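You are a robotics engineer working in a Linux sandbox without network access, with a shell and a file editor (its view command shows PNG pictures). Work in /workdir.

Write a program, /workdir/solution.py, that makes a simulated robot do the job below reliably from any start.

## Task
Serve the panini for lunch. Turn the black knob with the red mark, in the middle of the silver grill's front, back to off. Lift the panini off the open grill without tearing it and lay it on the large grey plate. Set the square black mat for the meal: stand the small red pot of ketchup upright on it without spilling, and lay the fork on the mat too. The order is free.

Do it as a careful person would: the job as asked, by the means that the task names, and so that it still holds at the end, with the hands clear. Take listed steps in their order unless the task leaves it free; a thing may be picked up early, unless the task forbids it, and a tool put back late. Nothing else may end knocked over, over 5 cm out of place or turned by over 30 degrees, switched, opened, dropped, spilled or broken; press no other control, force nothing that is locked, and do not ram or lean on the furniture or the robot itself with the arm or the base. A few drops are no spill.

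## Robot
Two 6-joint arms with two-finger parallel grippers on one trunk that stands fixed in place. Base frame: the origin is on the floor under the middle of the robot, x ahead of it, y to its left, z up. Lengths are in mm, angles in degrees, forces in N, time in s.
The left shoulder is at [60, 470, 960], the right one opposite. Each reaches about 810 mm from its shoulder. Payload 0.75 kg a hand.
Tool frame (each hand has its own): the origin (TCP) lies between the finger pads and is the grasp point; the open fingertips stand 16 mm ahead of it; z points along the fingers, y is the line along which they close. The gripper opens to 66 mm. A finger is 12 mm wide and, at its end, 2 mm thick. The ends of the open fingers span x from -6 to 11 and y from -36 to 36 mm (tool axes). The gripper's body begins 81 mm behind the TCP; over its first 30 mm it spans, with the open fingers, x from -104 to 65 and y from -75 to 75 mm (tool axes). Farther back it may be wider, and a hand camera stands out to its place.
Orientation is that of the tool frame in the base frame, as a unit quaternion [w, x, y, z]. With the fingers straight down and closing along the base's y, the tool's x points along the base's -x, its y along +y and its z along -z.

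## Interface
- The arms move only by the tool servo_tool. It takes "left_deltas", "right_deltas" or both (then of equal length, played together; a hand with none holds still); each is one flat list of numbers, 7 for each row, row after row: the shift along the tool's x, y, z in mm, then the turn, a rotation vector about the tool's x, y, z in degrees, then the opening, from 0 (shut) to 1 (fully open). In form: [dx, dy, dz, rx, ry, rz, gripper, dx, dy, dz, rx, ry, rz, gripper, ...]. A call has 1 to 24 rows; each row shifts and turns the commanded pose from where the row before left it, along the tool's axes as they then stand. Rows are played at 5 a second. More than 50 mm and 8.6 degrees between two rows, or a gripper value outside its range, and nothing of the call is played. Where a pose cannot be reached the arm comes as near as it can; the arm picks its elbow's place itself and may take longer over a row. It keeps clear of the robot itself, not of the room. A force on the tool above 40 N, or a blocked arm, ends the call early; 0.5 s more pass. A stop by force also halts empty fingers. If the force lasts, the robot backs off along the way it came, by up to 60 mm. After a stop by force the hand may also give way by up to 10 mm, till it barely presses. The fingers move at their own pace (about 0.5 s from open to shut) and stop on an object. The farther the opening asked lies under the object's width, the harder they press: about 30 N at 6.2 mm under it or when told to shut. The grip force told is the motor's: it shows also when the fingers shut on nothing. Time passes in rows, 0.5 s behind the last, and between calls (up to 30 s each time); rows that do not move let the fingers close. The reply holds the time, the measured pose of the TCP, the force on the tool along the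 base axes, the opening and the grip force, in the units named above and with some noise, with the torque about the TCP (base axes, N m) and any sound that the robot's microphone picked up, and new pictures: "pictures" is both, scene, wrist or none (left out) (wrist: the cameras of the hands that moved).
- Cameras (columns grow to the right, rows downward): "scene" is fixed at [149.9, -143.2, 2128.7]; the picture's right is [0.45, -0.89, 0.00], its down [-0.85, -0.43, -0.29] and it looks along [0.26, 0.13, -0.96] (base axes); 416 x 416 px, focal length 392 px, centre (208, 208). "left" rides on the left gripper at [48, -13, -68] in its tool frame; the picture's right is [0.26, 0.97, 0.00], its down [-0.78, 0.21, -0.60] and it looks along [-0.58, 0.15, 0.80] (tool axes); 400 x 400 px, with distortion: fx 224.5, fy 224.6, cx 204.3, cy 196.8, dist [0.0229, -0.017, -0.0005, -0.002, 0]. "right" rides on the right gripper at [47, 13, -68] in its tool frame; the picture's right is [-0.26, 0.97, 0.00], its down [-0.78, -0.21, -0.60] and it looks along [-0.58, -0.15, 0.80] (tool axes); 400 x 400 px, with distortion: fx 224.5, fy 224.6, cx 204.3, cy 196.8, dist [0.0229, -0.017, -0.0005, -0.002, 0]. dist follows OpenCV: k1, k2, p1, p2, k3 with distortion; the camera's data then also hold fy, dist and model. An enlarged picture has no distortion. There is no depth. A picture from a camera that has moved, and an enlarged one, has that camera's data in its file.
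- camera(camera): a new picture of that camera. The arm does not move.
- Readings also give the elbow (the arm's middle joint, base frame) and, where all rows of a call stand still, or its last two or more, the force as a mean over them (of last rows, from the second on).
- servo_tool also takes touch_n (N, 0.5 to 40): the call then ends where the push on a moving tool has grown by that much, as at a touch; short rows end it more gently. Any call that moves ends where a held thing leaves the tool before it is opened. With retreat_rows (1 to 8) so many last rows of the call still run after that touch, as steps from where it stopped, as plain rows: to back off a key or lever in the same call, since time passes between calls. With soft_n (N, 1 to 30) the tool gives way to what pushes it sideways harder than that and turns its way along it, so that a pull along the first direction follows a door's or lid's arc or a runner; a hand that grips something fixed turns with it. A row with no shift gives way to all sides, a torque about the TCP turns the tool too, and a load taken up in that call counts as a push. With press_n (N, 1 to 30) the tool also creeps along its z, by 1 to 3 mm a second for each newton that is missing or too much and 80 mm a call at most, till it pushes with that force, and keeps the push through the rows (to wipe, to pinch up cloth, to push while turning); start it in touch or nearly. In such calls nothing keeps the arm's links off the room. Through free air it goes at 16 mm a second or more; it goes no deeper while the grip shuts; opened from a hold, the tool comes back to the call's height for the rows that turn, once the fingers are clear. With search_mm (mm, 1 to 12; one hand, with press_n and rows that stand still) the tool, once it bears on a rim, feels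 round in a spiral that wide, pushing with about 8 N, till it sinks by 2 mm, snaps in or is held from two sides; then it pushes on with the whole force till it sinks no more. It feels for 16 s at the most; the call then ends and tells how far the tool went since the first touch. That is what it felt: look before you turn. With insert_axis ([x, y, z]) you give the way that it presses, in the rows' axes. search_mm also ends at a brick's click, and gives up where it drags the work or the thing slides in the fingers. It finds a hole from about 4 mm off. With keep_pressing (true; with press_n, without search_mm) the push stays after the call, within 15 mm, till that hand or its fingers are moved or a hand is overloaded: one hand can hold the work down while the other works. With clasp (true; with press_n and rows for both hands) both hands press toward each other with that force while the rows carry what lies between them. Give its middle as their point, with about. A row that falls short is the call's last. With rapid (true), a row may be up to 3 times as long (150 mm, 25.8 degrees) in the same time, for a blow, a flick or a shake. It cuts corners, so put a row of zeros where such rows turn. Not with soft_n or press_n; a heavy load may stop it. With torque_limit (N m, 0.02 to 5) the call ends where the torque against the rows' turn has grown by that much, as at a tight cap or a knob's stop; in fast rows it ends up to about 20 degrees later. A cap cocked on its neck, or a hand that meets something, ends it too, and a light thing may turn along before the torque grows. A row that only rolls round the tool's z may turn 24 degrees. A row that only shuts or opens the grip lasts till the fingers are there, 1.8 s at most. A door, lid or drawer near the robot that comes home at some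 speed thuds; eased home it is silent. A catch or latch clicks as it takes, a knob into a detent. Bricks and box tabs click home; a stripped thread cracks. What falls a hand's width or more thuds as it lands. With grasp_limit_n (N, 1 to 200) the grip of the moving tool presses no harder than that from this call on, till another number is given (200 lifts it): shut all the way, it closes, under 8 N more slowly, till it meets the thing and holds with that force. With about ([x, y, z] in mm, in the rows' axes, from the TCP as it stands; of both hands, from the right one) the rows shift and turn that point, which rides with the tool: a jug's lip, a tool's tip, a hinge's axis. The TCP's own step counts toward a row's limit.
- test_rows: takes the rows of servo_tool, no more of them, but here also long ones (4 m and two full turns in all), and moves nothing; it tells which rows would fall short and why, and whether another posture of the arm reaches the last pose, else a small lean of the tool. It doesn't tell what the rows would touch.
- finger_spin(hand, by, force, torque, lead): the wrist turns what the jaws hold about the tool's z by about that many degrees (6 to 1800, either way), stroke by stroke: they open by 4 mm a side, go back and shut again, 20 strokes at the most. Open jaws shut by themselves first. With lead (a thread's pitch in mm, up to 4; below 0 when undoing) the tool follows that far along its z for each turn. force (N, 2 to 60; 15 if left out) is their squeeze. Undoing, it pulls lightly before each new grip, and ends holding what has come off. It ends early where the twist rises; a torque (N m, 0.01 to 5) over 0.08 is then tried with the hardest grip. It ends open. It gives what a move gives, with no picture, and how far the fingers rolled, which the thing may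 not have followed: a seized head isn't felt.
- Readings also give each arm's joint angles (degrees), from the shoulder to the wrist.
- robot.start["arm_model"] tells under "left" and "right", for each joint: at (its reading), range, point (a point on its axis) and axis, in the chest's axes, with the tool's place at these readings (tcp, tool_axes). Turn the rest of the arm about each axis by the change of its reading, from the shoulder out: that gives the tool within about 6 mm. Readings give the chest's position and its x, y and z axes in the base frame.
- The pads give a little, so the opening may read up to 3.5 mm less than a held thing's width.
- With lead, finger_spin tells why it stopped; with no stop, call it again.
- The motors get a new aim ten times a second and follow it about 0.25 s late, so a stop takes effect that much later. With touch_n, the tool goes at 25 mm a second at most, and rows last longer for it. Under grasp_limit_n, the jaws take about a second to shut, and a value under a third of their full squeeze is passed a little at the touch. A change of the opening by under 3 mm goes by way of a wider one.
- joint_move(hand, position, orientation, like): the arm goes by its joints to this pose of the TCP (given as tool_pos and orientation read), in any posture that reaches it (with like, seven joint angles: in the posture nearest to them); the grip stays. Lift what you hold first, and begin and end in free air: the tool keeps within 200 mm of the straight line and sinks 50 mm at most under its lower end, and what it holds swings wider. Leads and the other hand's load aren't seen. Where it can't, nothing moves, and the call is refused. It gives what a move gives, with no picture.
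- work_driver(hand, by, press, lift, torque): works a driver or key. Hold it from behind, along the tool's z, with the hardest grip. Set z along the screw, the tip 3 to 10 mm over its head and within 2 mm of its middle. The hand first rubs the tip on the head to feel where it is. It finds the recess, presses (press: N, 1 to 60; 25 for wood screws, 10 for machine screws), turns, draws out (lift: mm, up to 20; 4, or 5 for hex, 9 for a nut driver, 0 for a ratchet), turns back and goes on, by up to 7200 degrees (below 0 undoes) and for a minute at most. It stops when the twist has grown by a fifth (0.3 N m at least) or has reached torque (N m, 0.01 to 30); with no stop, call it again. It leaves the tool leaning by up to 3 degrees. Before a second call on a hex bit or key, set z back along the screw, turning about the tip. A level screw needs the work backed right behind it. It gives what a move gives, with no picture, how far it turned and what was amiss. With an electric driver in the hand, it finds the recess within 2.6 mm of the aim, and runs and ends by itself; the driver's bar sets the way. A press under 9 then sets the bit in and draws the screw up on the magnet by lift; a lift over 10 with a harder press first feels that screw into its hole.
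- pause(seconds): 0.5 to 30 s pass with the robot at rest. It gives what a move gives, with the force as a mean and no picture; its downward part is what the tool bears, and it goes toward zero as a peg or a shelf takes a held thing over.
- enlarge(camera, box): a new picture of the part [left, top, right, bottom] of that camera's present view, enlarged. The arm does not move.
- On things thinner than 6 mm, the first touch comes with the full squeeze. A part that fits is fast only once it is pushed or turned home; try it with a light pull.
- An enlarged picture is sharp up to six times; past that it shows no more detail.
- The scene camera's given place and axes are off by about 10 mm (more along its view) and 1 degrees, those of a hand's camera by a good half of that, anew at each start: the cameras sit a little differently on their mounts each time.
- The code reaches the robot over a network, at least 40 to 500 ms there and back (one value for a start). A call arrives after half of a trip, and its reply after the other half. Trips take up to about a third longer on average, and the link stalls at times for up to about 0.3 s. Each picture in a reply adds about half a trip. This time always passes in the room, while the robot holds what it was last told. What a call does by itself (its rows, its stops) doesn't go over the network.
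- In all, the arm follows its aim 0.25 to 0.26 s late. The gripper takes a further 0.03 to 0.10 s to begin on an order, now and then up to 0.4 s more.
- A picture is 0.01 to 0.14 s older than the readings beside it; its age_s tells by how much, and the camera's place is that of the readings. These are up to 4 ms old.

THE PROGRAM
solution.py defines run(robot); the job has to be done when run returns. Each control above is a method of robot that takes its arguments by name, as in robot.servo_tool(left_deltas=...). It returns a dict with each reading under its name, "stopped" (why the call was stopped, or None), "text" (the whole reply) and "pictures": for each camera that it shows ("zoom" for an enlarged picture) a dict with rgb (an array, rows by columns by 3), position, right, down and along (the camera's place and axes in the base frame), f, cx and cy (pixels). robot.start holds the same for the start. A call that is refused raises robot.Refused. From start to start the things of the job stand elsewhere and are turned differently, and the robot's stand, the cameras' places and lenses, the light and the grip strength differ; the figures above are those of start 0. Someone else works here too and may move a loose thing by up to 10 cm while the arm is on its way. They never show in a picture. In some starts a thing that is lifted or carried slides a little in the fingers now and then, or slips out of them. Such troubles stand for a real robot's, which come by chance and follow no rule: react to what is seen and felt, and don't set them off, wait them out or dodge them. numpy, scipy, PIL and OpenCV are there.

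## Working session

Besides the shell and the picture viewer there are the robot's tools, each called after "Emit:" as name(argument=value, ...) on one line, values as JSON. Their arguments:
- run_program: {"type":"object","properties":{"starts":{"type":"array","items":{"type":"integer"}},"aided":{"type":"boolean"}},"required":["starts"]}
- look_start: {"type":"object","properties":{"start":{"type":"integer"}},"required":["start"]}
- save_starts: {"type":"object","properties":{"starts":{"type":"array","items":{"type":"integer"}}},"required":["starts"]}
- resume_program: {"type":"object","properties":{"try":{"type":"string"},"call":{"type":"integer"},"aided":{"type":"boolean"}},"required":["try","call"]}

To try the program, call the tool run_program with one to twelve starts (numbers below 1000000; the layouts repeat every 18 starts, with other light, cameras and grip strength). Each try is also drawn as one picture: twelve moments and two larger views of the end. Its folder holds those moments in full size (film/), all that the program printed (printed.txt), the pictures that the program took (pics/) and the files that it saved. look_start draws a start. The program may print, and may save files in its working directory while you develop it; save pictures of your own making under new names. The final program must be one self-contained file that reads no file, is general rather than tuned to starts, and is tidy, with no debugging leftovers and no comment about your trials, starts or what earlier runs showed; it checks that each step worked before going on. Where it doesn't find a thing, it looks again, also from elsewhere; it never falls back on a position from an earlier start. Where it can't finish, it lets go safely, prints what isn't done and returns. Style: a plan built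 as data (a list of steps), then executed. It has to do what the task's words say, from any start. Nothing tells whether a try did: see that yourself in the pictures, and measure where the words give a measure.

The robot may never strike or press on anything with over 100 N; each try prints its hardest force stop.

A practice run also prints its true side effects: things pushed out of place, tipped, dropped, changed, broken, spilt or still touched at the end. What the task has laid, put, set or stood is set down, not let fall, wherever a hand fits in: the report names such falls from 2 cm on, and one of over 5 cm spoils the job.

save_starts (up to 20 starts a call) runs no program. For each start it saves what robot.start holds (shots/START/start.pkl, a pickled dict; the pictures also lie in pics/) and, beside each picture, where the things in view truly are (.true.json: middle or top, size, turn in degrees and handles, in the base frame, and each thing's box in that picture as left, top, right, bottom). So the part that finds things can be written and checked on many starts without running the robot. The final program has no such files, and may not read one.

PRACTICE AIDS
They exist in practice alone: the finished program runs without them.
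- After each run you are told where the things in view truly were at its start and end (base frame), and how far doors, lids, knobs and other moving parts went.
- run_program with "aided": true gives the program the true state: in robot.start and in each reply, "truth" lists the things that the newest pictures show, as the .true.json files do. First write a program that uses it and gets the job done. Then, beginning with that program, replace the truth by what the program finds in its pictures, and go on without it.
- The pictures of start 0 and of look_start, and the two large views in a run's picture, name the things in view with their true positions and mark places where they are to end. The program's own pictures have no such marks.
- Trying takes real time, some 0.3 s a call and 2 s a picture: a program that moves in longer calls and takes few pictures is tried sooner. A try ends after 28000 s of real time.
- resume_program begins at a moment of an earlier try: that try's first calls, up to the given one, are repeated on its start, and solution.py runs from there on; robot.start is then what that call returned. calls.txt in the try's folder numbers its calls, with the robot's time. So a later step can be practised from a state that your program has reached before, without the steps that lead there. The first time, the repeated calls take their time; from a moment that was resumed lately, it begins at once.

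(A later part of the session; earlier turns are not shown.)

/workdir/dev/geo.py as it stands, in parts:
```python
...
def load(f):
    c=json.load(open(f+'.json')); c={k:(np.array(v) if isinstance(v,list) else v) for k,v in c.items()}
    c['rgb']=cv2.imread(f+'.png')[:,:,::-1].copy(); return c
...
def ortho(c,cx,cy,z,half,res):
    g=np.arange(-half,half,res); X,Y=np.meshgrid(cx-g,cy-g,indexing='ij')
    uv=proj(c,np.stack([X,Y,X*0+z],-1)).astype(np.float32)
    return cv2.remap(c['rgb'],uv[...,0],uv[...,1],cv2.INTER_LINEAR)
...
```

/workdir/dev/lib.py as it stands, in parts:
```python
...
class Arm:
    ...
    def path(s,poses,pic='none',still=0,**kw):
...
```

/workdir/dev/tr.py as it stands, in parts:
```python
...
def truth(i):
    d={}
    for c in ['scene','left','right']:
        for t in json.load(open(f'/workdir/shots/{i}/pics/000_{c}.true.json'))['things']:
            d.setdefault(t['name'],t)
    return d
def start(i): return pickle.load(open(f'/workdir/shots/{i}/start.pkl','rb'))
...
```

View /workdir/v/a.png

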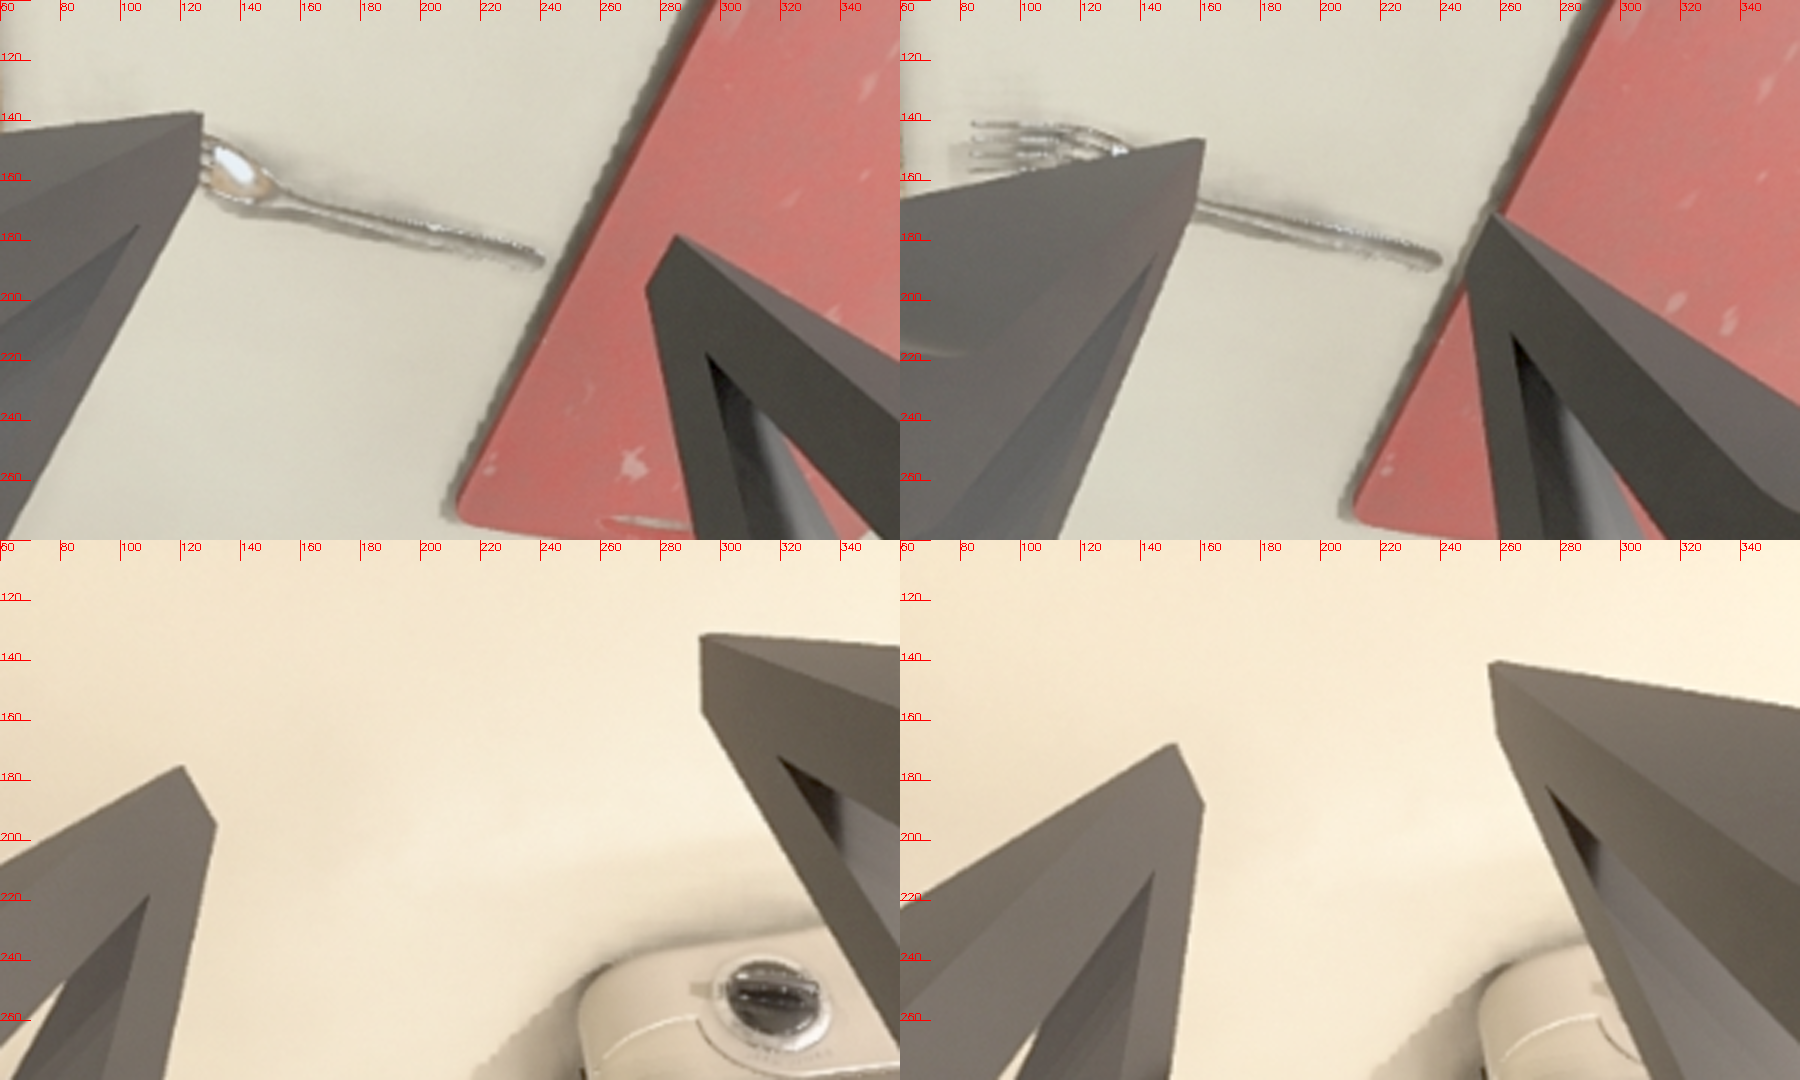

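```bash
cd /workdir; cat > dev/vis.py <<'E'
import numpy as np, cv2
from scipy.spatial.transform import Rotation as Rot
from scipy import ndimage
def rv2R(v): return Rot.from_rotvec(v,degrees=True).as_matrix()
def R2rv(R): return Rot.from_matrix(R).as_rotvec(degrees=True)
def quatR(q): return Rot.from_quat([q[1],q[2],q[3],q[0]]).as_matrix()
def pix(c,q):
    "camera-frame points -> pixels"
    z=np.maximum(q[...,2],1e-3); x=q[...,0]/z;y=q[...,1]/z
    if 'dist' in c:
        k1,k2,p1,p2,_=c['dist']; r2=np.minimum(x*x+y*y,2.5); k=1+k1*r2+k2*r2*r2
        x,y=x*k+2*p1*x*y+p2*(r2+2*x*x),y*k+p1*(r2+2*y*y)+2*p2*x*y
    return np.stack([c['f']*x+c['cx'],c.get('fy',c['f'])*y+c['cy']],-1)
def samp(img,uv): return ndimage.map_coordinates(img,[uv[...,1],uv[...,0]],order=1,mode='nearest')
def gray(c): return np.log(c['rgb'].astype(np.float32).mean(2)+25)
def normals(uv,uv2):
    t=uv2-uv; t/=np.linalg.norm(t,axis=-1,keepdims=True)+1e-9; return np.stack([t[...,1],-t[...,0]],-1)
def shift_search(img,uv,n,reach,cap=0.12):
    g=cv2.GaussianBlur(img,(0,0),1.5); gx=cv2.Sobel(g,-1,1,0)/8; gy=cv2.Sobel(g,-1,0,1)/8
    s=np.arange(-reach,reach+1,2.); S=np.stack(np.meshgrid(s,s),-1).reshape(-1,1,2)
    p=np.clip(np.round(uv+S).astype(int),0,img.shape[0]-1)
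    sc=np.clip(gx[p[...,1],p[...,0]]*n[:,0]+gy[p[...,1],p[...,0]]*n[:,1],-cap/2,cap).mean(1)
    return S[sc.argmax(),0],sc.max()
def find_edges(img,uv,n,reach,least=0.03):
    t=np.arange(-reach-1,reach+1.01,0.5); P=uv[:,None]+t[:,None]*n[:,None]; tn=np.stack([-n[:,1],n[:,0]],-1)[:,None]
    v=(samp(img,P)+samp(img,P+tn)+samp(img,P-tn))/3
    g=ndimage.gaussian_filter1d(v,1.2,axis=1,order=1)*2
    i=(g*np.exp(-0.5*(t/(reach*1.2))**2))[:,1:-1].argmax(1)+1; k=np.arange(len(i))
    a,b,c=g[k,i-1],g[k,i],g[k,i+1]
    d=t[i]+0.25*np.clip((a-c)/np.minimum(a-2*b+c,-1e-9),-1,1)
    ok=(b>least)&(b>=a)&(b>=c)&(uv.min(1)>3)&(uv.max(1)<img.shape[0]-4)
    return uv+d[:,None]*n,ok
def mount(o,h):
    c=o['pictures'][h];p=np.array(o[h+'_tool_pos']);R=quatR(o[h+'_orientation'])
    return R.T@(c['position']-p),R.T@np.stack([c['right'],c['down'],c['along']],1)
def nominal(h):
    s=1 if h=='right' else -1
    r=np.array([-s*0.256,0.967,0.0]);a=np.array([-0.5765,-s*0.153,0.8025])
    return np.array([47.3,s*12.5,-67.5]),Rot.from_matrix(np.stack([r,np.cross(a,r),a],1)).as_matrix()
E
cat > dev/fing.py <<'E'
import sys; sys.path.insert(0,'dev')
from vis import *; import pickle; from tr import start
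from scipy.optimize import least_squares
np.set_printoptions(suppress=True,precision=2,linewidth=170)
def fmodel(sh,w):
    P=[];T=[]
    for s in(-1,1):
        a0,a1,y0,yt,tx,ty,bx,by=sh
        A=np.array([a0,s*(w/2+y0),16]);B=np.array([a1,s*(w/2+y0),16]);A2=A+[0,s*yt,0]
        dt=np.array([tx,s*ty,-1]);db=np.array([bx,s*by,-1])
        for t in np.linspace(2,26,13): P.append(A2+dt*t);T.append(s*dt)
        for t in np.linspace(0.15,0.85,8): P.append(A+(B-A)*t);T.append(-s*(B-A)/12)
        for t in np.linspace(2,34,13): P.append(B+db*t);T.append(-s*db)
    return np.array(P),np.array(T)
G={}
for r in(0,3,16):
    d=pickle.load(open(f'runs/010_start{r}/data.pkl','rb'))
    for e in d['D']:
        o=e['o'];h=e['h']
        if e.get('cal') and o[h+'_opening']>10: G.setdefault((r,h),[]).append((o['pictures'][h],o[h+'_opening']))
for r in range(18):
    s=start(r)
    for h in('left','right'): G.setdefault((r,h),[]).append((s['pictures'][h],s[h+'_opening']))
keys=list(G); sh=np.array([-5,5,0.5,1,-0.3,0.35,0.3,0.0]); X=np.zeros((len(keys),6))
def pr(k,x,sh,c,w):
    p,R=nominal(k[1]);P,T=fmodel(sh,w);R=rv2R(x[3:])@R;p=p+x[:3]
    uv=pix(c,(P-p)@R);return uv,normals(uv,pix(c,(P+T*0.3-p)@R))
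for i,k in enumerate(keys):
    c,w=G[k][0];uv,n=pr(k,X[i],sh,c,w);s,sc=shift_search(gray(c),uv,n,40);R=nominal(k[1])[1];X[i,:3]=-R[:,:2]@s*92/224
for reach in(14,10,6,4,3,2):
    E=[]
    for i,k in enumerate(keys):
        for c,w in G[k]:
            uv,n=pr(k,X[i],sh,c,w);q,ok=find_edges(gray(c),uv,n,reach);E.append((i,k,c,w,q,n,ok))
    def res(v):
        s=v[:8];Y=v[8:].reshape(-1,6);r=[]
        for i,k,c,w,q,n,ok in E: r.append(((pr(k,Y[i],s,c,w)[0]-q)*n).sum(1)[ok])
        return np.concatenate(r+[(Y/[5,5,5,.6,.6,.6]).ravel()*0.5,[(s[0]+s[1])*5]])
    v=least_squares(res,np.r_[sh,X.ravel()],loss='cauchy',f_scale=max(0.4,reach/5),max_nfev=5).x;sh=v[:8];X=v[8:].reshape(-1,6);r=res(v);print(reach,sh,np.median(abs(r)),np.mean(abs(r)<1))
print(X.mean(0),X.std(0));print(X[:8])
pickle.dump((sh,dict(zip(keys,X))),open('dev/fing.pkl','wb'))
ims=[]
for i,k,c,w,q,n,ok in E[::7][:8]:
    im=cv2.resize(c['rgb'][:,:,::-1],None,fx=1,fy=1).copy()
    for u,v in pr(k,X[i],sh,c,w)[0]: cv2.circle(im,(int(u+.5),int(v+.5)),1,(0,255,0),-1)
    ims.append(im)
cv2.imwrite('v/a.png',np.vstack([np.hstack(ims[:4]),np.hstack(ims[4:8])]))
E
time python3 dev/fing.py
```

```text
14 [-5.27  6.2  -0.16  0.32 -0.19  0.39  0.27  0.  ] 2.0789168650724044 0.31739390316796173
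10 [-4.55  6.13 -0.16 -0.75 -0.24  0.43  0.28 -0.03] 1.416586083737343 0.41008626410086263
6 [-4.32  6.27 -0.03 -0.56 -0.23  0.39  0.27 -0.04] 1.0430760337788887 0.4909365558912387
4 [-3.71  6.16 -0.11 -0.9  -0.26  0.41  0.27 -0.03] 0.7275703365957903 0.5914786967418546
3 [-3.55  6.15 -0.09 -0.85 -0.27  0.4   0.27 -0.04] 0.5535084173881032 0.6648096564531105
2 [-3.44  6.09 -0.14 -0.68 -0.29  0.4   0.27 -0.03] 0.38814000882493904 0.7163712200208551
[ 2.31  1.29  3.32 -0.27 -0.16  0.31] [ 7.37 13.71  6.46  1.25  0.94  0.82]
[[-14.32   8.05 -10.14  -1.71   0.8    2.23]
 [  9.21  16.04   9.22   1.2   -0.83  -0.12]
 [ -8.78   3.88  -8.46  -1.29   0.34   2.3 ]
 [  6.74  19.18   8.24  -0.79  -0.08   0.39]
 [  0.1   -7.02   2.58   0.49  -2.26  -1.7 ]
 [  4.16  17.17   6.35  -0.35   1.75  -1.5 ]
 [  4.51 -18.09   6.78  -0.06  -0.3   -0.06]
 [  6.9   -7.82   5.16  -1.46   0.02   0.92]]
real	1m9.056s
user	1m10.112s
sys	0m0.224s
```

View /workdir/v/a.png

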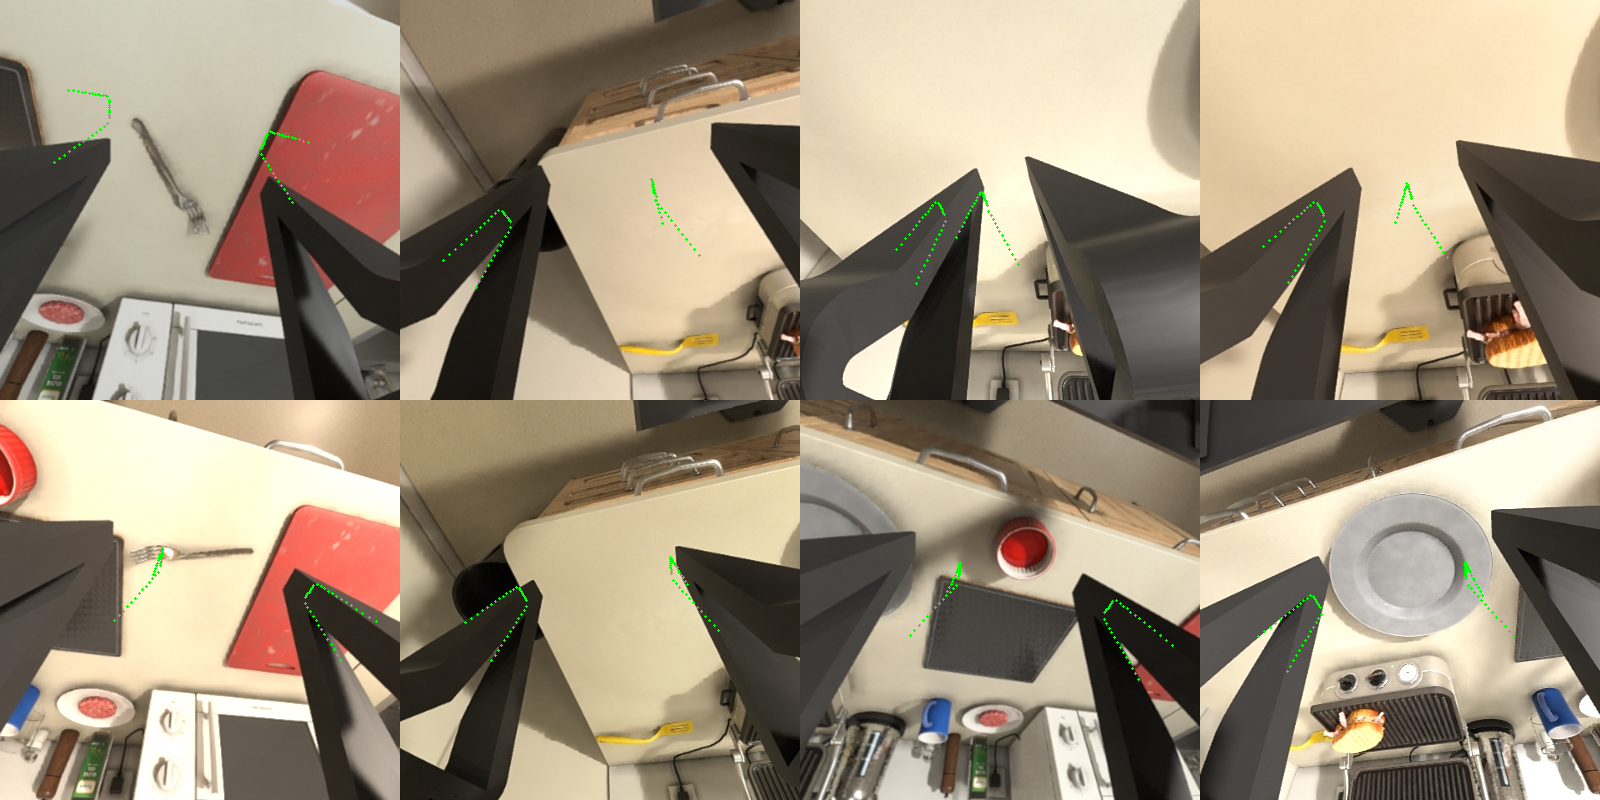

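```bash
cd /workdir; python3 - <<'E'
s=open('dev/fing.py').read()
s=s.replace("sh=np.array([-5,5,0.5,1,-0.3,0.35,0.3,0.0])","sh=np.array([5,-5,0.5,1,0.3,0.35,-0.3,0.0])")
s=s.replace("T.append(s*dt)","T.append(s*dt)").replace("for reach in(14,10,6,4,3,2)","for reach in(10,6,4,3,2)")
s=s.replace("for i,k in enumerate(keys):\n    c,w=G[k][0]","c,w=G[keys[0]][0];uv,n=pr(keys[0],X[0],sh,c,w);print(np.c_[uv,n][[0,12,16,21,33,34,46,50,55,67]])\nfor i,k in enumerate(keys):\n    c,w=G[k][0]",1)
open('dev/fing.py','w').write(s)
E
time python3 dev/fing.py
```

```text
[[118.8  141.87  -0.06  -1.  ]
 [ 60.61 145.33  -0.06  -1.  ]
 [124.23 152.56   1.     0.05]
 [122.12 167.91   0.93   0.38]
 [ 91.36 242.49   0.92   0.38]
 [286.34 181.7    0.44  -0.9 ]
 [340.93 208.75   0.44  -0.9 ]
 [276.27 187.73  -0.88  -0.48]
 [271.52 200.84  -0.99   0.13]
 [281.32 274.01  -0.99   0.13]]
10 [ 5.46 -5.31  0.23  1.31  0.1   0.69 -0.44  0.18] 1.798324700419039 0.32757078986587185
6 [ 5.35 -5.29  0.39  1.26  0.2   0.45 -0.26  0.04] 0.9644222417703444 0.5132659507264687
4 [ 5.25 -5.05  0.29  1.23  0.21  0.43 -0.32  0.07] 0.38993140181472985 0.7144355120587207
3 [ 5.22 -5.03  0.29  1.23  0.2   0.43 -0.38  0.12] 0.3353332723158525 0.755469301340861
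2 [ 5.18 -4.94  0.23  1.53  0.2   0.43 -0.34  0.09] 0.20529090997484142 0.8559423769507803
[-2.13 -0.41 -1.42  0.    0.01 -0.01] [4.28 4.54 3.19 0.42 0.22 0.65]
[[-0.03  5.37  0.26 -0.36 -0.    0.17]
 [-3.69 -7.73 -2.82 -0.01 -0.31  0.55]
 [12.09 -5.12  7.52 -0.13 -0.31 -0.05]
 [-0.65  0.51  2.18  0.42 -0.02 -0.51]
 [-1.93 -0.93  0.36  0.25 -0.01 -0.52]
 [-3.16 -4.11 -2.3  -0.62  0.13 -0.48]
 [-6.36  3.33 -5.2  -0.35  0.02  0.66]
 [-2.13  3.82 -0.58 -0.66 -0.14  0.99]]
real	0m57.102s
user	0m59.402s
sys	0m0.308s
```

View /workdir/v/a.png

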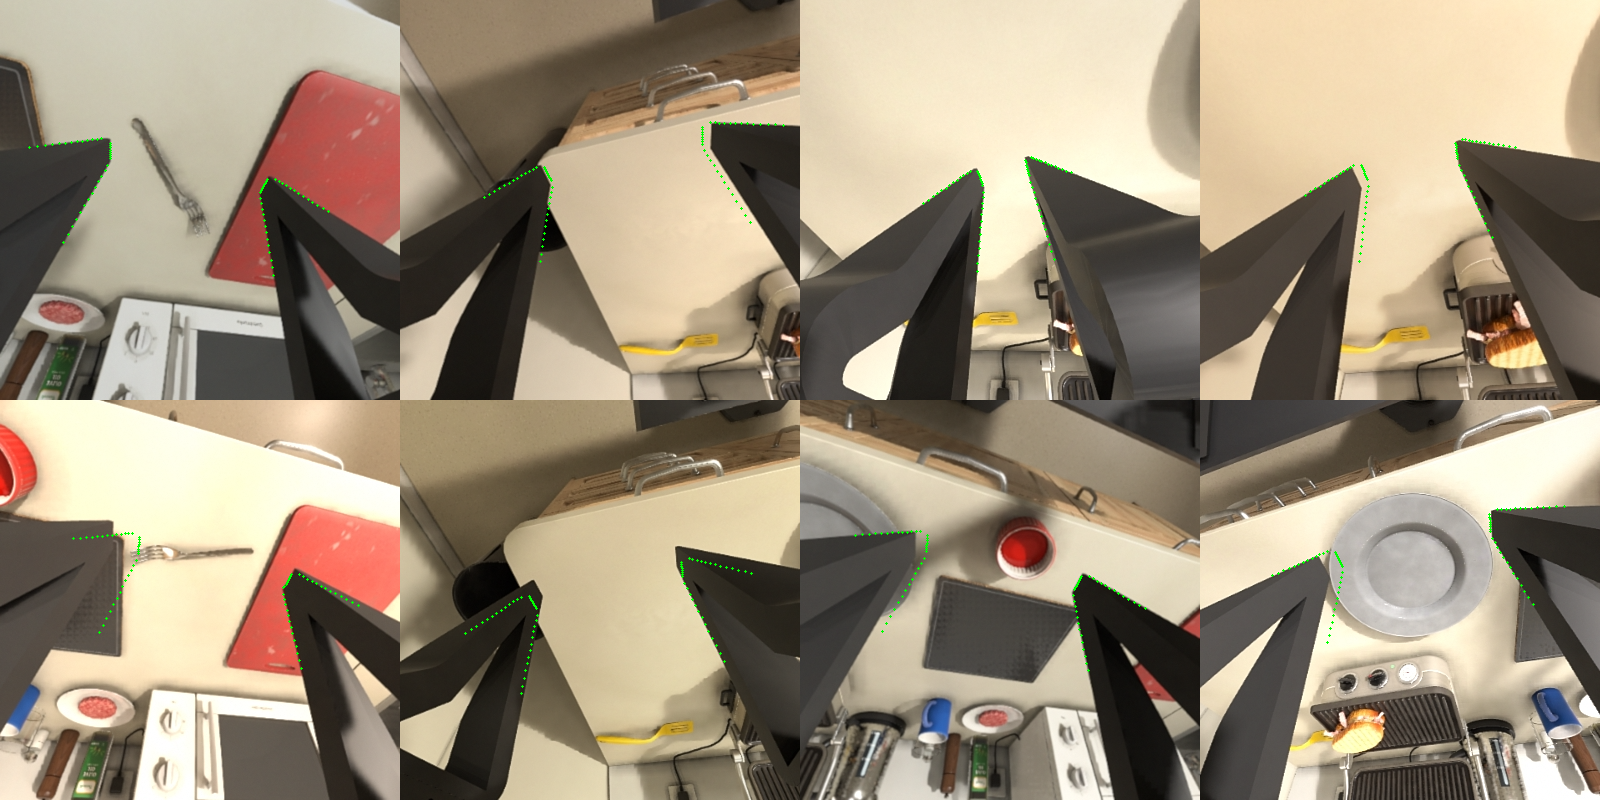

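```bash
cd /workdir; python3 - <<'E'
s=open('dev/fing.py').read()
s=s.replace("sh=np.array([5,-5,0.5,1,0.3,0.35,-0.3,0.0])","sh=np.array([5.1,-5.1,0.25,1.4,0.2,0.43,-0.21,0.0])")
a=s.index("c,w=G[keys[0]][0];uv");b=s.index("for reach in")
s=s[:a]+'''for i,k in enumerate(keys):
    c,w=G[k][0];uv,n=pr(k,X[i],sh,c,w);p,R=nominal(k[1]);P,T=fmodel(sh,w)
    g=cv2.GaussianBlur(gray(c),(0,0),1.5); gx=cv2.Sobel(g,-1,1,0)/8; gy=cv2.Sobel(g,-1,0,1)/8
    S=np.mgrid[-16:16.1:1,-16:16.1:1,-16:16.1:2].reshape(3,-1).T
    q=np.clip(np.round(pix(c,((P-p)@R)[None]-S[:,None])).astype(int),0,399)
    sc=np.clip(gx[q[...,1],q[...,0]]*n[:,0]+gy[q[...,1],q[...,0]]*n[:,1],-0.03,0.06).mean(1);X[i,:3]=R@S[sc.argmax()]
'''+s[b:].replace("(10,6,4,3,2)","(5,3,2,2)").replace("[(s[0]+s[1])*5]","[(s[0]+s[1])*5,s[7]*500]")
open('dev/fing.py','w').write(s)
E
time python3 dev/fing.py
```

```text
5 [ 4.84 -4.84 -0.01  1.23  0.21  0.44 -0.36  0.09] 0.47454148369089194 0.7559506739317465
3 [ 4.97 -4.89 -0.06  1.31  0.19  0.46 -0.3   0.08] 0.32278190270871354 0.8693853427895981
2 [ 4.97 -4.89 -0.06  1.31  0.19  0.46 -0.3   0.08] 0.32977287151498547 0.8848101265822785
2 [ 4.97 -4.89 -0.06  1.31  0.19  0.46 -0.3   0.08] 0.32977287151498547 0.8848101265822785
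[-3.53 -0.06  0.61 -0.   -0.02 -0.02] [5.04 3.84 4.94 0.22 0.22 0.23]
[[-0.49  6.21  0.98 -0.02 -0.04  0.51]
 [-6.56 -9.16  3.2   0.22  0.01 -0.07]
 [10.18 -4.86 -6.54  0.05  0.03  0.25]
 [-1.44 -0.26  3.61  0.17 -0.04 -0.64]
 [-2.31 -0.49  0.94  0.48 -0.16 -0.48]
 [-6.39 -2.54  7.21 -0.57 -0.27  0.25]
 [-7.92  2.04 -0.89 -0.07 -0.18  0.19]
 [-4.42  0.84  6.77  0.12 -0.28  0.13]]
real	0m39.217s
user	0m40.349s
sys	0m0.756s
```

View /workdir/v/a.png

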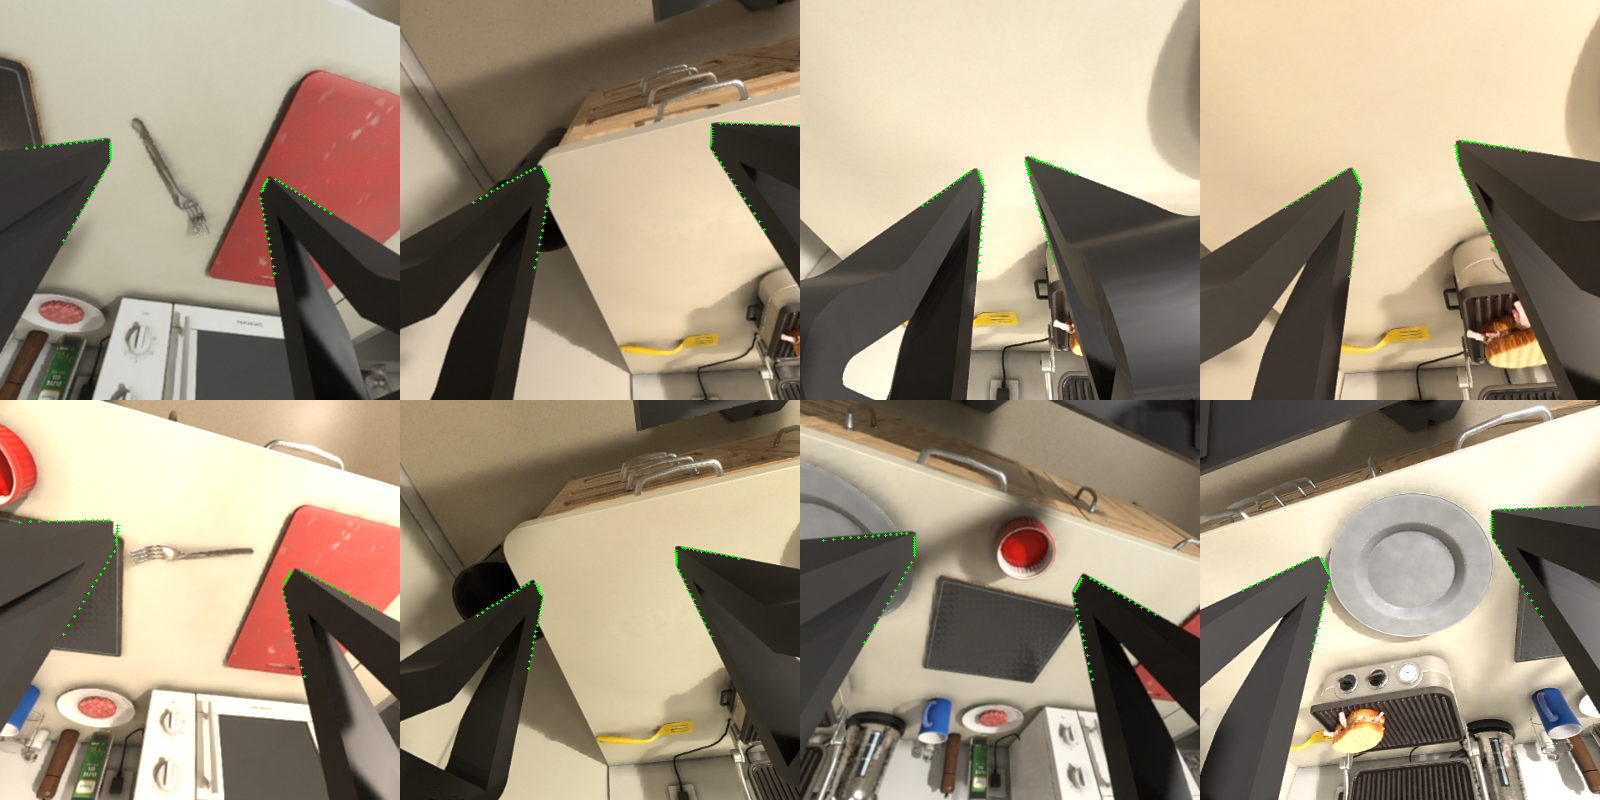

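```bash
cd /workdir; cat >> dev/vis.py <<'E'
def solve(res,x,sigma,scale,n=3,x0=None):
    x=np.array(x,float);sigma=np.array(sigma,float);x0=np.zeros(len(x)) if x0 is None else x0
    for i in range(n):
        r=res(x);Jm=np.stack([(res(x+0.01*s*e)-r)/0.01 for s,e in zip(sigma,np.eye(len(x)))],1)
        d=np.zeros(len(x))
        for j in range(6):
            w=1/(1+((r+Jm@d)/scale)**2)
            d=-np.linalg.solve(Jm.T@(Jm*w[:,None])+np.eye(len(x)),Jm.T@(w*r)+(x-x0)/sigma)
        x=x+d*sigma
    return x
E
python3 - <<'E'
s=open('dev/fing.py').read()
s=s.replace("v=least_squares(res,np.r_[sh,X.ravel()],loss='cauchy',f_scale=max(0.4,reach/5),max_nfev=5).x","v=solve(lambda v:res(v)*2,np.r_[sh,X.ravel()],np.r_[1,1,1,1,.1,.1,.1,1e-4,np.tile([5,5,5,.6,.6,.6],len(X))],max(0.8,reach/2.5),2,np.r_[5,-5,0,1.3,.2,.45,-.2,0,X.ravel()*0])")
s=s.replace("(Y/[5,5,5,.6,.6,.6]).ravel()*0.5,[(s[0]+s[1])*5,s[7]*500]","[(s[0]+s[1])*5]*20")
open('dev/fing.py','w').write(s)
s=open('dev/vis.py').read().replace("47.3,s*12.5","44.3,s*12.5");open('dev/vis.py','w').write(s)
E
time python3 dev/fing.py
python3 - <<'E'
import sys; sys.path.insert(0,'dev')
from geo import *; from tr import *
ims=[]
for i in (7,16,12):
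    c=start(i)['pictures']['scene'];m=truth(i)['table mat']['top']
    im=ortho(c,m[0],m[1],916,200,1.0);g=im.astype(float).mean(2)
    n,l,st,ce=cv2.connectedComponentsWithStats((g<125).astype(np.uint8));print(cv2.minAreaRect(np.argwhere(l==l[200,200]).astype(np.float32)))
E
```

```text
5 [ 5.25 -5.25  0.86  0.17  0.24  0.32 -0.17  0.  ] 0.17354866851747291 0.8917525773195877
3 [ 5.27 -5.27  0.9   0.1   0.23  0.34 -0.17  0.  ] 0.13517508728817357 0.913647342995169
2 [ 5.3  -5.3   0.91 -0.07  0.23  0.35 -0.18  0.  ] 0.11551489382141827 0.9210443535703051
2 [ 5.27 -5.27  0.84  0.02  0.22  0.36 -0.18  0.  ] 0.11480415733733003 0.9209039548022598
[ 0.43  0.1  -1.82  0.05 -0.03  0.03] [4.82 3.95 5.23 1.29 0.45 0.48]
[[  2.57   6.97  -1.93   0.45   0.59   0.55]
 [ -2.64 -10.     1.02  -0.21  -0.02  -0.35]
 [ 12.85  -2.92 -11.17   1.29   1.32   0.63]
 [  2.7   -2.32  -0.1   -1.03   0.14  -1.22]
 [  1.37   1.93  -2.02   1.74   0.24   0.14]
 [ -2.83  -4.08   4.29  -1.46   0.2   -0.15]
 [ -3.79   2.97  -0.65   0.54  -0.91   0.42]
 [  0.02  -1.25   2.76  -1.41  -0.17  -0.48]]
((212.29344177246094, 226.84645080566406), (345.3852844238281, 304.9107360839844), 88.93909454345703)
((200.82235717773438, 193.28639221191406), (302.0771179199219, 291.0452880859375), 89.63272094726562)
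((196.51382446289062, 206.0782470703125), (297.9539794921875, 305.8638610839844), 0.2715419828891754)
real	0m39.982s
user	0m40.454s
sys	0m0.723s
```

```bash
cd /workdir; cat > dev/err.py <<'E'
import sys; sys.path.insert(0,'dev')
from vis import *; import pickle; from lib import Kin
np.set_printoptions(suppress=True,precision=1,linewidth=170)
sh,MX=pickle.load(open('dev/fing.pkl','rb'))
def models(T,a=150,b=146):
    m=T['table mat'];y=np.radians(m['yaw']);u=np.array([np.cos(y),np.sin(y),0]);v=np.array([-u[1],u[0],0]);c=np.array(m['top'])-[0,0,2]
    P=[];Tn=[]
    for e,f,ha,hb in [(u,v,a,b),(-u,-v,a,b),(v,-u,b,a),(-v,u,b,a)]:
        for t in np.linspace(-0.9,0.9,25): P.append(c+e*ha+f*hb*t);Tn.append(-f)
    c=np.array(T['dinner plate']['centre'])
    for t in np.linspace(0,2*np.pi,70,endpoint=False):
        P.append([c[0]+134*np.cos(t),c[1]+134*np.sin(t),933]);Tn.append([np.sin(t),-np.cos(t),0])
    return np.array(P),np.array(Tn)
def fmask(c,h,mp,mR,w):
    m=np.zeros((400,400),np.uint8)
    for s in(-1,1):
        P=np.array([[5.3,s*(w/2+.8),16],[5.3+.22*55,s*(w/2+.8+.4*55),-39],[30,s*(w/2+30),-50],[0,s*(w/2+30),-70],[-5.3-.18*70,s*(w/2),-54],[-5.3,s*(w/2+.8),16]])
        cv2.fillPoly(m,[pix(c,(P-mp)@mR).astype(np.int32)],1)
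    return cv2.dilate(m,np.ones((9,9)))>0
OUT={};ims=[]
for r in(0,3,16):
    d=pickle.load(open(f'runs/010_start{r}/data.pkl','rb'));T={t['name']:t for t in d['start']['truth']};P,Tn=models(T)
    for e in d['D']:
        if e.get('cal'): continue
        o=e['o'];h=e['h'];c=o['pictures'][h];x=MX[(r,h)];mp,mR=nominal(h);mp=mp+x[:3];mR=rv2R(x[3:])@mR
        p=np.array(o[h+'_tool_pos']);R=quatR(o[h+'_orientation']);g=gray(c);fm=fmask(c,h,mp,mR,66)
        def pr(x,P):
            R2=rv2R(x[3:])@R;return ((P-(p+x[:3]+R2@mp))@(R2@mR))
        x=np.zeros(6)
        def vis(x):
            q=pr(x,P);uv=pix(c,q);k=(q[:,2]>50)&(np.abs(q[:,:2]).max(1)<1.1*q[:,2])&(uv.min(1)>3)&(uv.max(1)<396);ui=np.clip(uv,0,399).astype(int)
            k&=~fm[ui[:,1],ui[:,0]];return k,uv[k],normals(uv,pix(c,pr(x,P+Tn)))[k]
        k,uv,n=vis(x);s,sc=shift_search(g,uv,n,30,0.06);x=solve(lambda x:(pix(c,pr(x,P[k]))-uv-s).ravel(),x,[5,5,5,3,3,3],100,1)
        for reach in(14,10,6,4,3):
            k,uv,n=vis(x);q,ok=find_edges(g,uv,n,reach)
            f=lambda x:((pix(c,pr(x,P[k]))-q)*n).sum(1)[ok]/2
            x=solve(f,x,[10,10,10,4,4,4],reach/6,2)
        OUT.setdefault((r,h),[]).append((e['q'],p,R,x,np.median(abs(f(x)))*2,ok.sum()))
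        if r==3: print(r,h,e['q'].round(0),'dp',x[:3],'dR',x[3:],'tool',R.T@x[3:],'%.2f'%(np.median(abs(f(x)))*2),ok.sum())
        im=c['rgb'][:,:,::-1].copy()
        for u,v in vis(x)[1]: cv2.circle(im,(int(u+.5),int(v+.5)),1,(0,255,0),-1)
        ims.append(im)
pickle.dump(OUT,open('dev/err.pkl','wb'))
ims=ims[36:72:3];cv2.imwrite('v/a.png',np.vstack([np.hstack(ims[i:i+4]) for i in (0,4,8)]))
E
time python3 dev/err.py
```

```text
3 left [ 35.  21.  42.  -0. 116.   6.] dp [0.6 2.7 2.5] dR [ 3.1 -0.5 -0.6] tool [-2.9  1.   0.6] 0.10 76
3 left [ 31.  20.  44.  -0. 115. -28.] dp [-0.3  5.  -0.4] dR [ 2.3 -1.  -0.7] tool [-2.   1.4  0.7] 0.08 77
3 left [ 38.  20.  45.   0. 115.  49.] dp [-1.3  1.9 -0.4] dR [ 3.8 -0.5 -0.6] tool [-3.6 -1.2  0.6] 0.12 73
3 left [ 34.  24.  42.   1. 123.   5.] dp [-1.2  3.4  1.2] dR [ 2.8 -0.8 -1.1] tool [-3.   0.7  0.7] 0.07 58
3 left [ 34.  31.  42.  -1. 103.   5.] dp [-1.   3.1 -2.7] dR [ 3.1 -1.3 -0.9] tool [-3.3  0.4  1.2] 0.18 75
3 left [ 26.  22.  51.   0.  97. -64.] dp [ 1.7  4.2 -2.6] dR [ 2.2 -0.8 -1.1] tool [-0.7  2.   1.4] 0.26 91
3 left [ 20.  12.  71.   3.  77. -99.] dp [-0.3  3.8 -6.2] dR [ 1.6 -0.9 -1.8] tool [-0.   1.1  2.3] 0.19 113
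3 left [ 33.  -2.  96. -14.  59. -62.] dp [ 3.5  3.  -1.3] dR [ 2.7 -1.2 -1.9] tool [-0.8  1.6  3.1] 0.21 112
3 left [  11.  -10.  110.   21.   38. -150.] dp [ 1.4 -1.8 -6.5] dR [ 2.1  0.2 -3.2] tool [ 0.5 -1.5  3.5] 0.11 84
3 left [  11.  -13.  117.   34.   27. -175.] dp [ 2.  -5.2 -5.2] dR [ 2.2  0.4 -3.8] tool [-0.4 -2.5  3.6] 0.09 78
3 left [   4.    5.   88.   29.   58. -169.] dp [ -4.7  10.5 -11.4] dR [ 0.7 -0.3 -3. ] tool [-0.5 -1.3  2.7] 0.42 79
3 left [ 20.  12.  70.   3.  78. -99.] dp [-0.3  3.6 -6. ] dR [ 1.7 -0.9 -1.7] tool [0.1 1.2 2.3] 0.18 113
3 left [ 35.  22.  42.   0. 116.   6.] dp [3.4 0.5 9.1] dR [ 3.2  0.4 -0.3] tool [-2.6  1.9  0.4] 0.16 71
3 left [ 38.  25.  43.  -1. 102.  68.] dp [-0.1  0.2 -1.6] dR [ 4.1 -0.1 -0.5] tool [-3.4 -2.   1.1] 0.17 73
3 left [37. 26. 45. -3. 85. 97.] dp [ 3.6 -3.1 -2.1] dR [ 4.6  0.9 -0.2] tool [-3.  -3.2  1.7] 0.17 69
3 left [ 35.   0.  85.  -5.  50. 127.] dp [ 4.3 -1.9 -1.9] dR [ 4.  1. -1.] tool [-1.7 -2.7  2.8] 0.18 80
3 left [38. 27. 42. -3. 91. 78.] dp [ 1.5 -2.2 -2.6] dR [ 4.5  0.2 -0.1] tool [-3.5 -2.5  1.4] 0.18 75
3 left [ 35.  21.  43.   0. 116.   6.] dp [1.9 1.5 5. ] dR [ 3.2 -0.1 -0.5] tool [-2.8  1.5  0.5] 0.14 78
3 right [ 53.  21.  42.  -0. 117.   5.] dp [-2.   4.9 -5.1] dR [-2.  -4.9  3.6] tool [ 4.9 -1.8 -3.7] 0.14 133
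3 right [ 56.  21.  42.   0. 117.  38.] dp [  2.2  -6.  -14.6] dR [ 1.3 -3.2  3.3] tool [-0.3 -3.5 -3.4] 0.41 91
3 right [ 47.  20.  45.  -0. 115. -40.] dp [-1.2  1.9 -3.2] dR [-1.1 -4.8  3.5] tool [ 4.9  0.9 -3.5] 0.22 75
3 right [ 52.  23.  43.   1. 124.   5.] dp [ -2.    8.3 -22.8] dR [-0.4 -5.3  3.4] tool [ 4.7 -3.3 -2.7] 0.51 123
3 right [ 52.  29.  44.  -1. 102.   4.] dp [-2.8  4.7 -7.3] dR [-2.  -5.4  3.9] tool [ 5.  -2.1 -4.3] 0.30 103
3 right [ 56.  24.  43.  -1. 102.  67.] dp [-0.3  0.1 -6.7] dR [-0.7 -3.6  3.1] tool [-0.3 -3.1 -3.6] 0.34 75
3 right [54. 24. 46. -2. 91. 96.] dp [ 4.7 -0.9 -6.1] dR [-0.3 -2.3  2.6] tool [-1.3 -0.9 -3.1] 0.48 64
3 right [49. 26. 46. 10. 79. 72.] dp [ 0.2  7.3 -4.8] dR [-3.4 -4.6  2.8] tool [ 1.4 -3.3 -5.2] 0.36 79
3 right [ 53.   8.  75.  -4.  52. 126.] dp [ 1.5  0.9 -8.2] dR [-1.2 -3.5  3.5] tool [-1.2  0.8 -4.9] 0.61 81
3 right [ 46.  -4.  98.   3.  31. 146.] dp [ -2.2   2.6 -19. ] dR [-0.4 -4.5  4.3] tool [-0.1  3.1 -5.4] 0.80 82
3 right [ 59.  22.  50. -17.  72. 147.] dp [0.6 0.1 6.3] dR [-0.3 -1.7  2.3] tool [-0.8  1.1 -2.5] 1.25 73
3 right [55. 24. 44. -2. 92. 96.] dp [ 5.1 -1.5 -6.8] dR [-0.  -2.3  2.6] tool [-1.5 -0.7 -3. ] 0.51 67
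3 right [ 54.  22.  42.  -0. 117.   6.] dp [-2.5  5.  -8.4] dR [-1.6 -5.   3.6] tool [ 4.8 -2.2 -3.5] 0.24 121
3 right [ 44.  26.  43.   1. 100. -64.] dp [-1.8  4.9 -9. ] dR [-0.9 -5.9  3.5] tool [ 5.   2.1 -4.4] 0.41 96
3 right [ 39.  14.  71.   4.  70. -99.] dp [-2.7  6.9 -7.4] dR [-1.7 -6.3  4.3] tool [ 3.   3.5 -6.3] 0.30 94
3 right [  32.   -3.  102.   18.   39. -146.] dp [-5.5  7.  21.8] dR [-4.2 -1.7  1.5] tool [-2.6  0.6 -4. ] 1.02 79
3 right [ 42.  16.  65.   2.  79. -76.] dp [-1.   5.5 -9.4] dR [-1.2 -6.3  4.1] tool [ 4.4  2.4 -5.8] 0.41 96
3 right [ 54.  22.  42.   0. 117.   6.] dp [-2.   4.8 -4.7] dR [-1.8 -4.9  3.6] tool [ 4.8 -1.9 -3.6] 0.16 139
real	0m2.166s
user	0m2.118s
sys	0m0.207s
```

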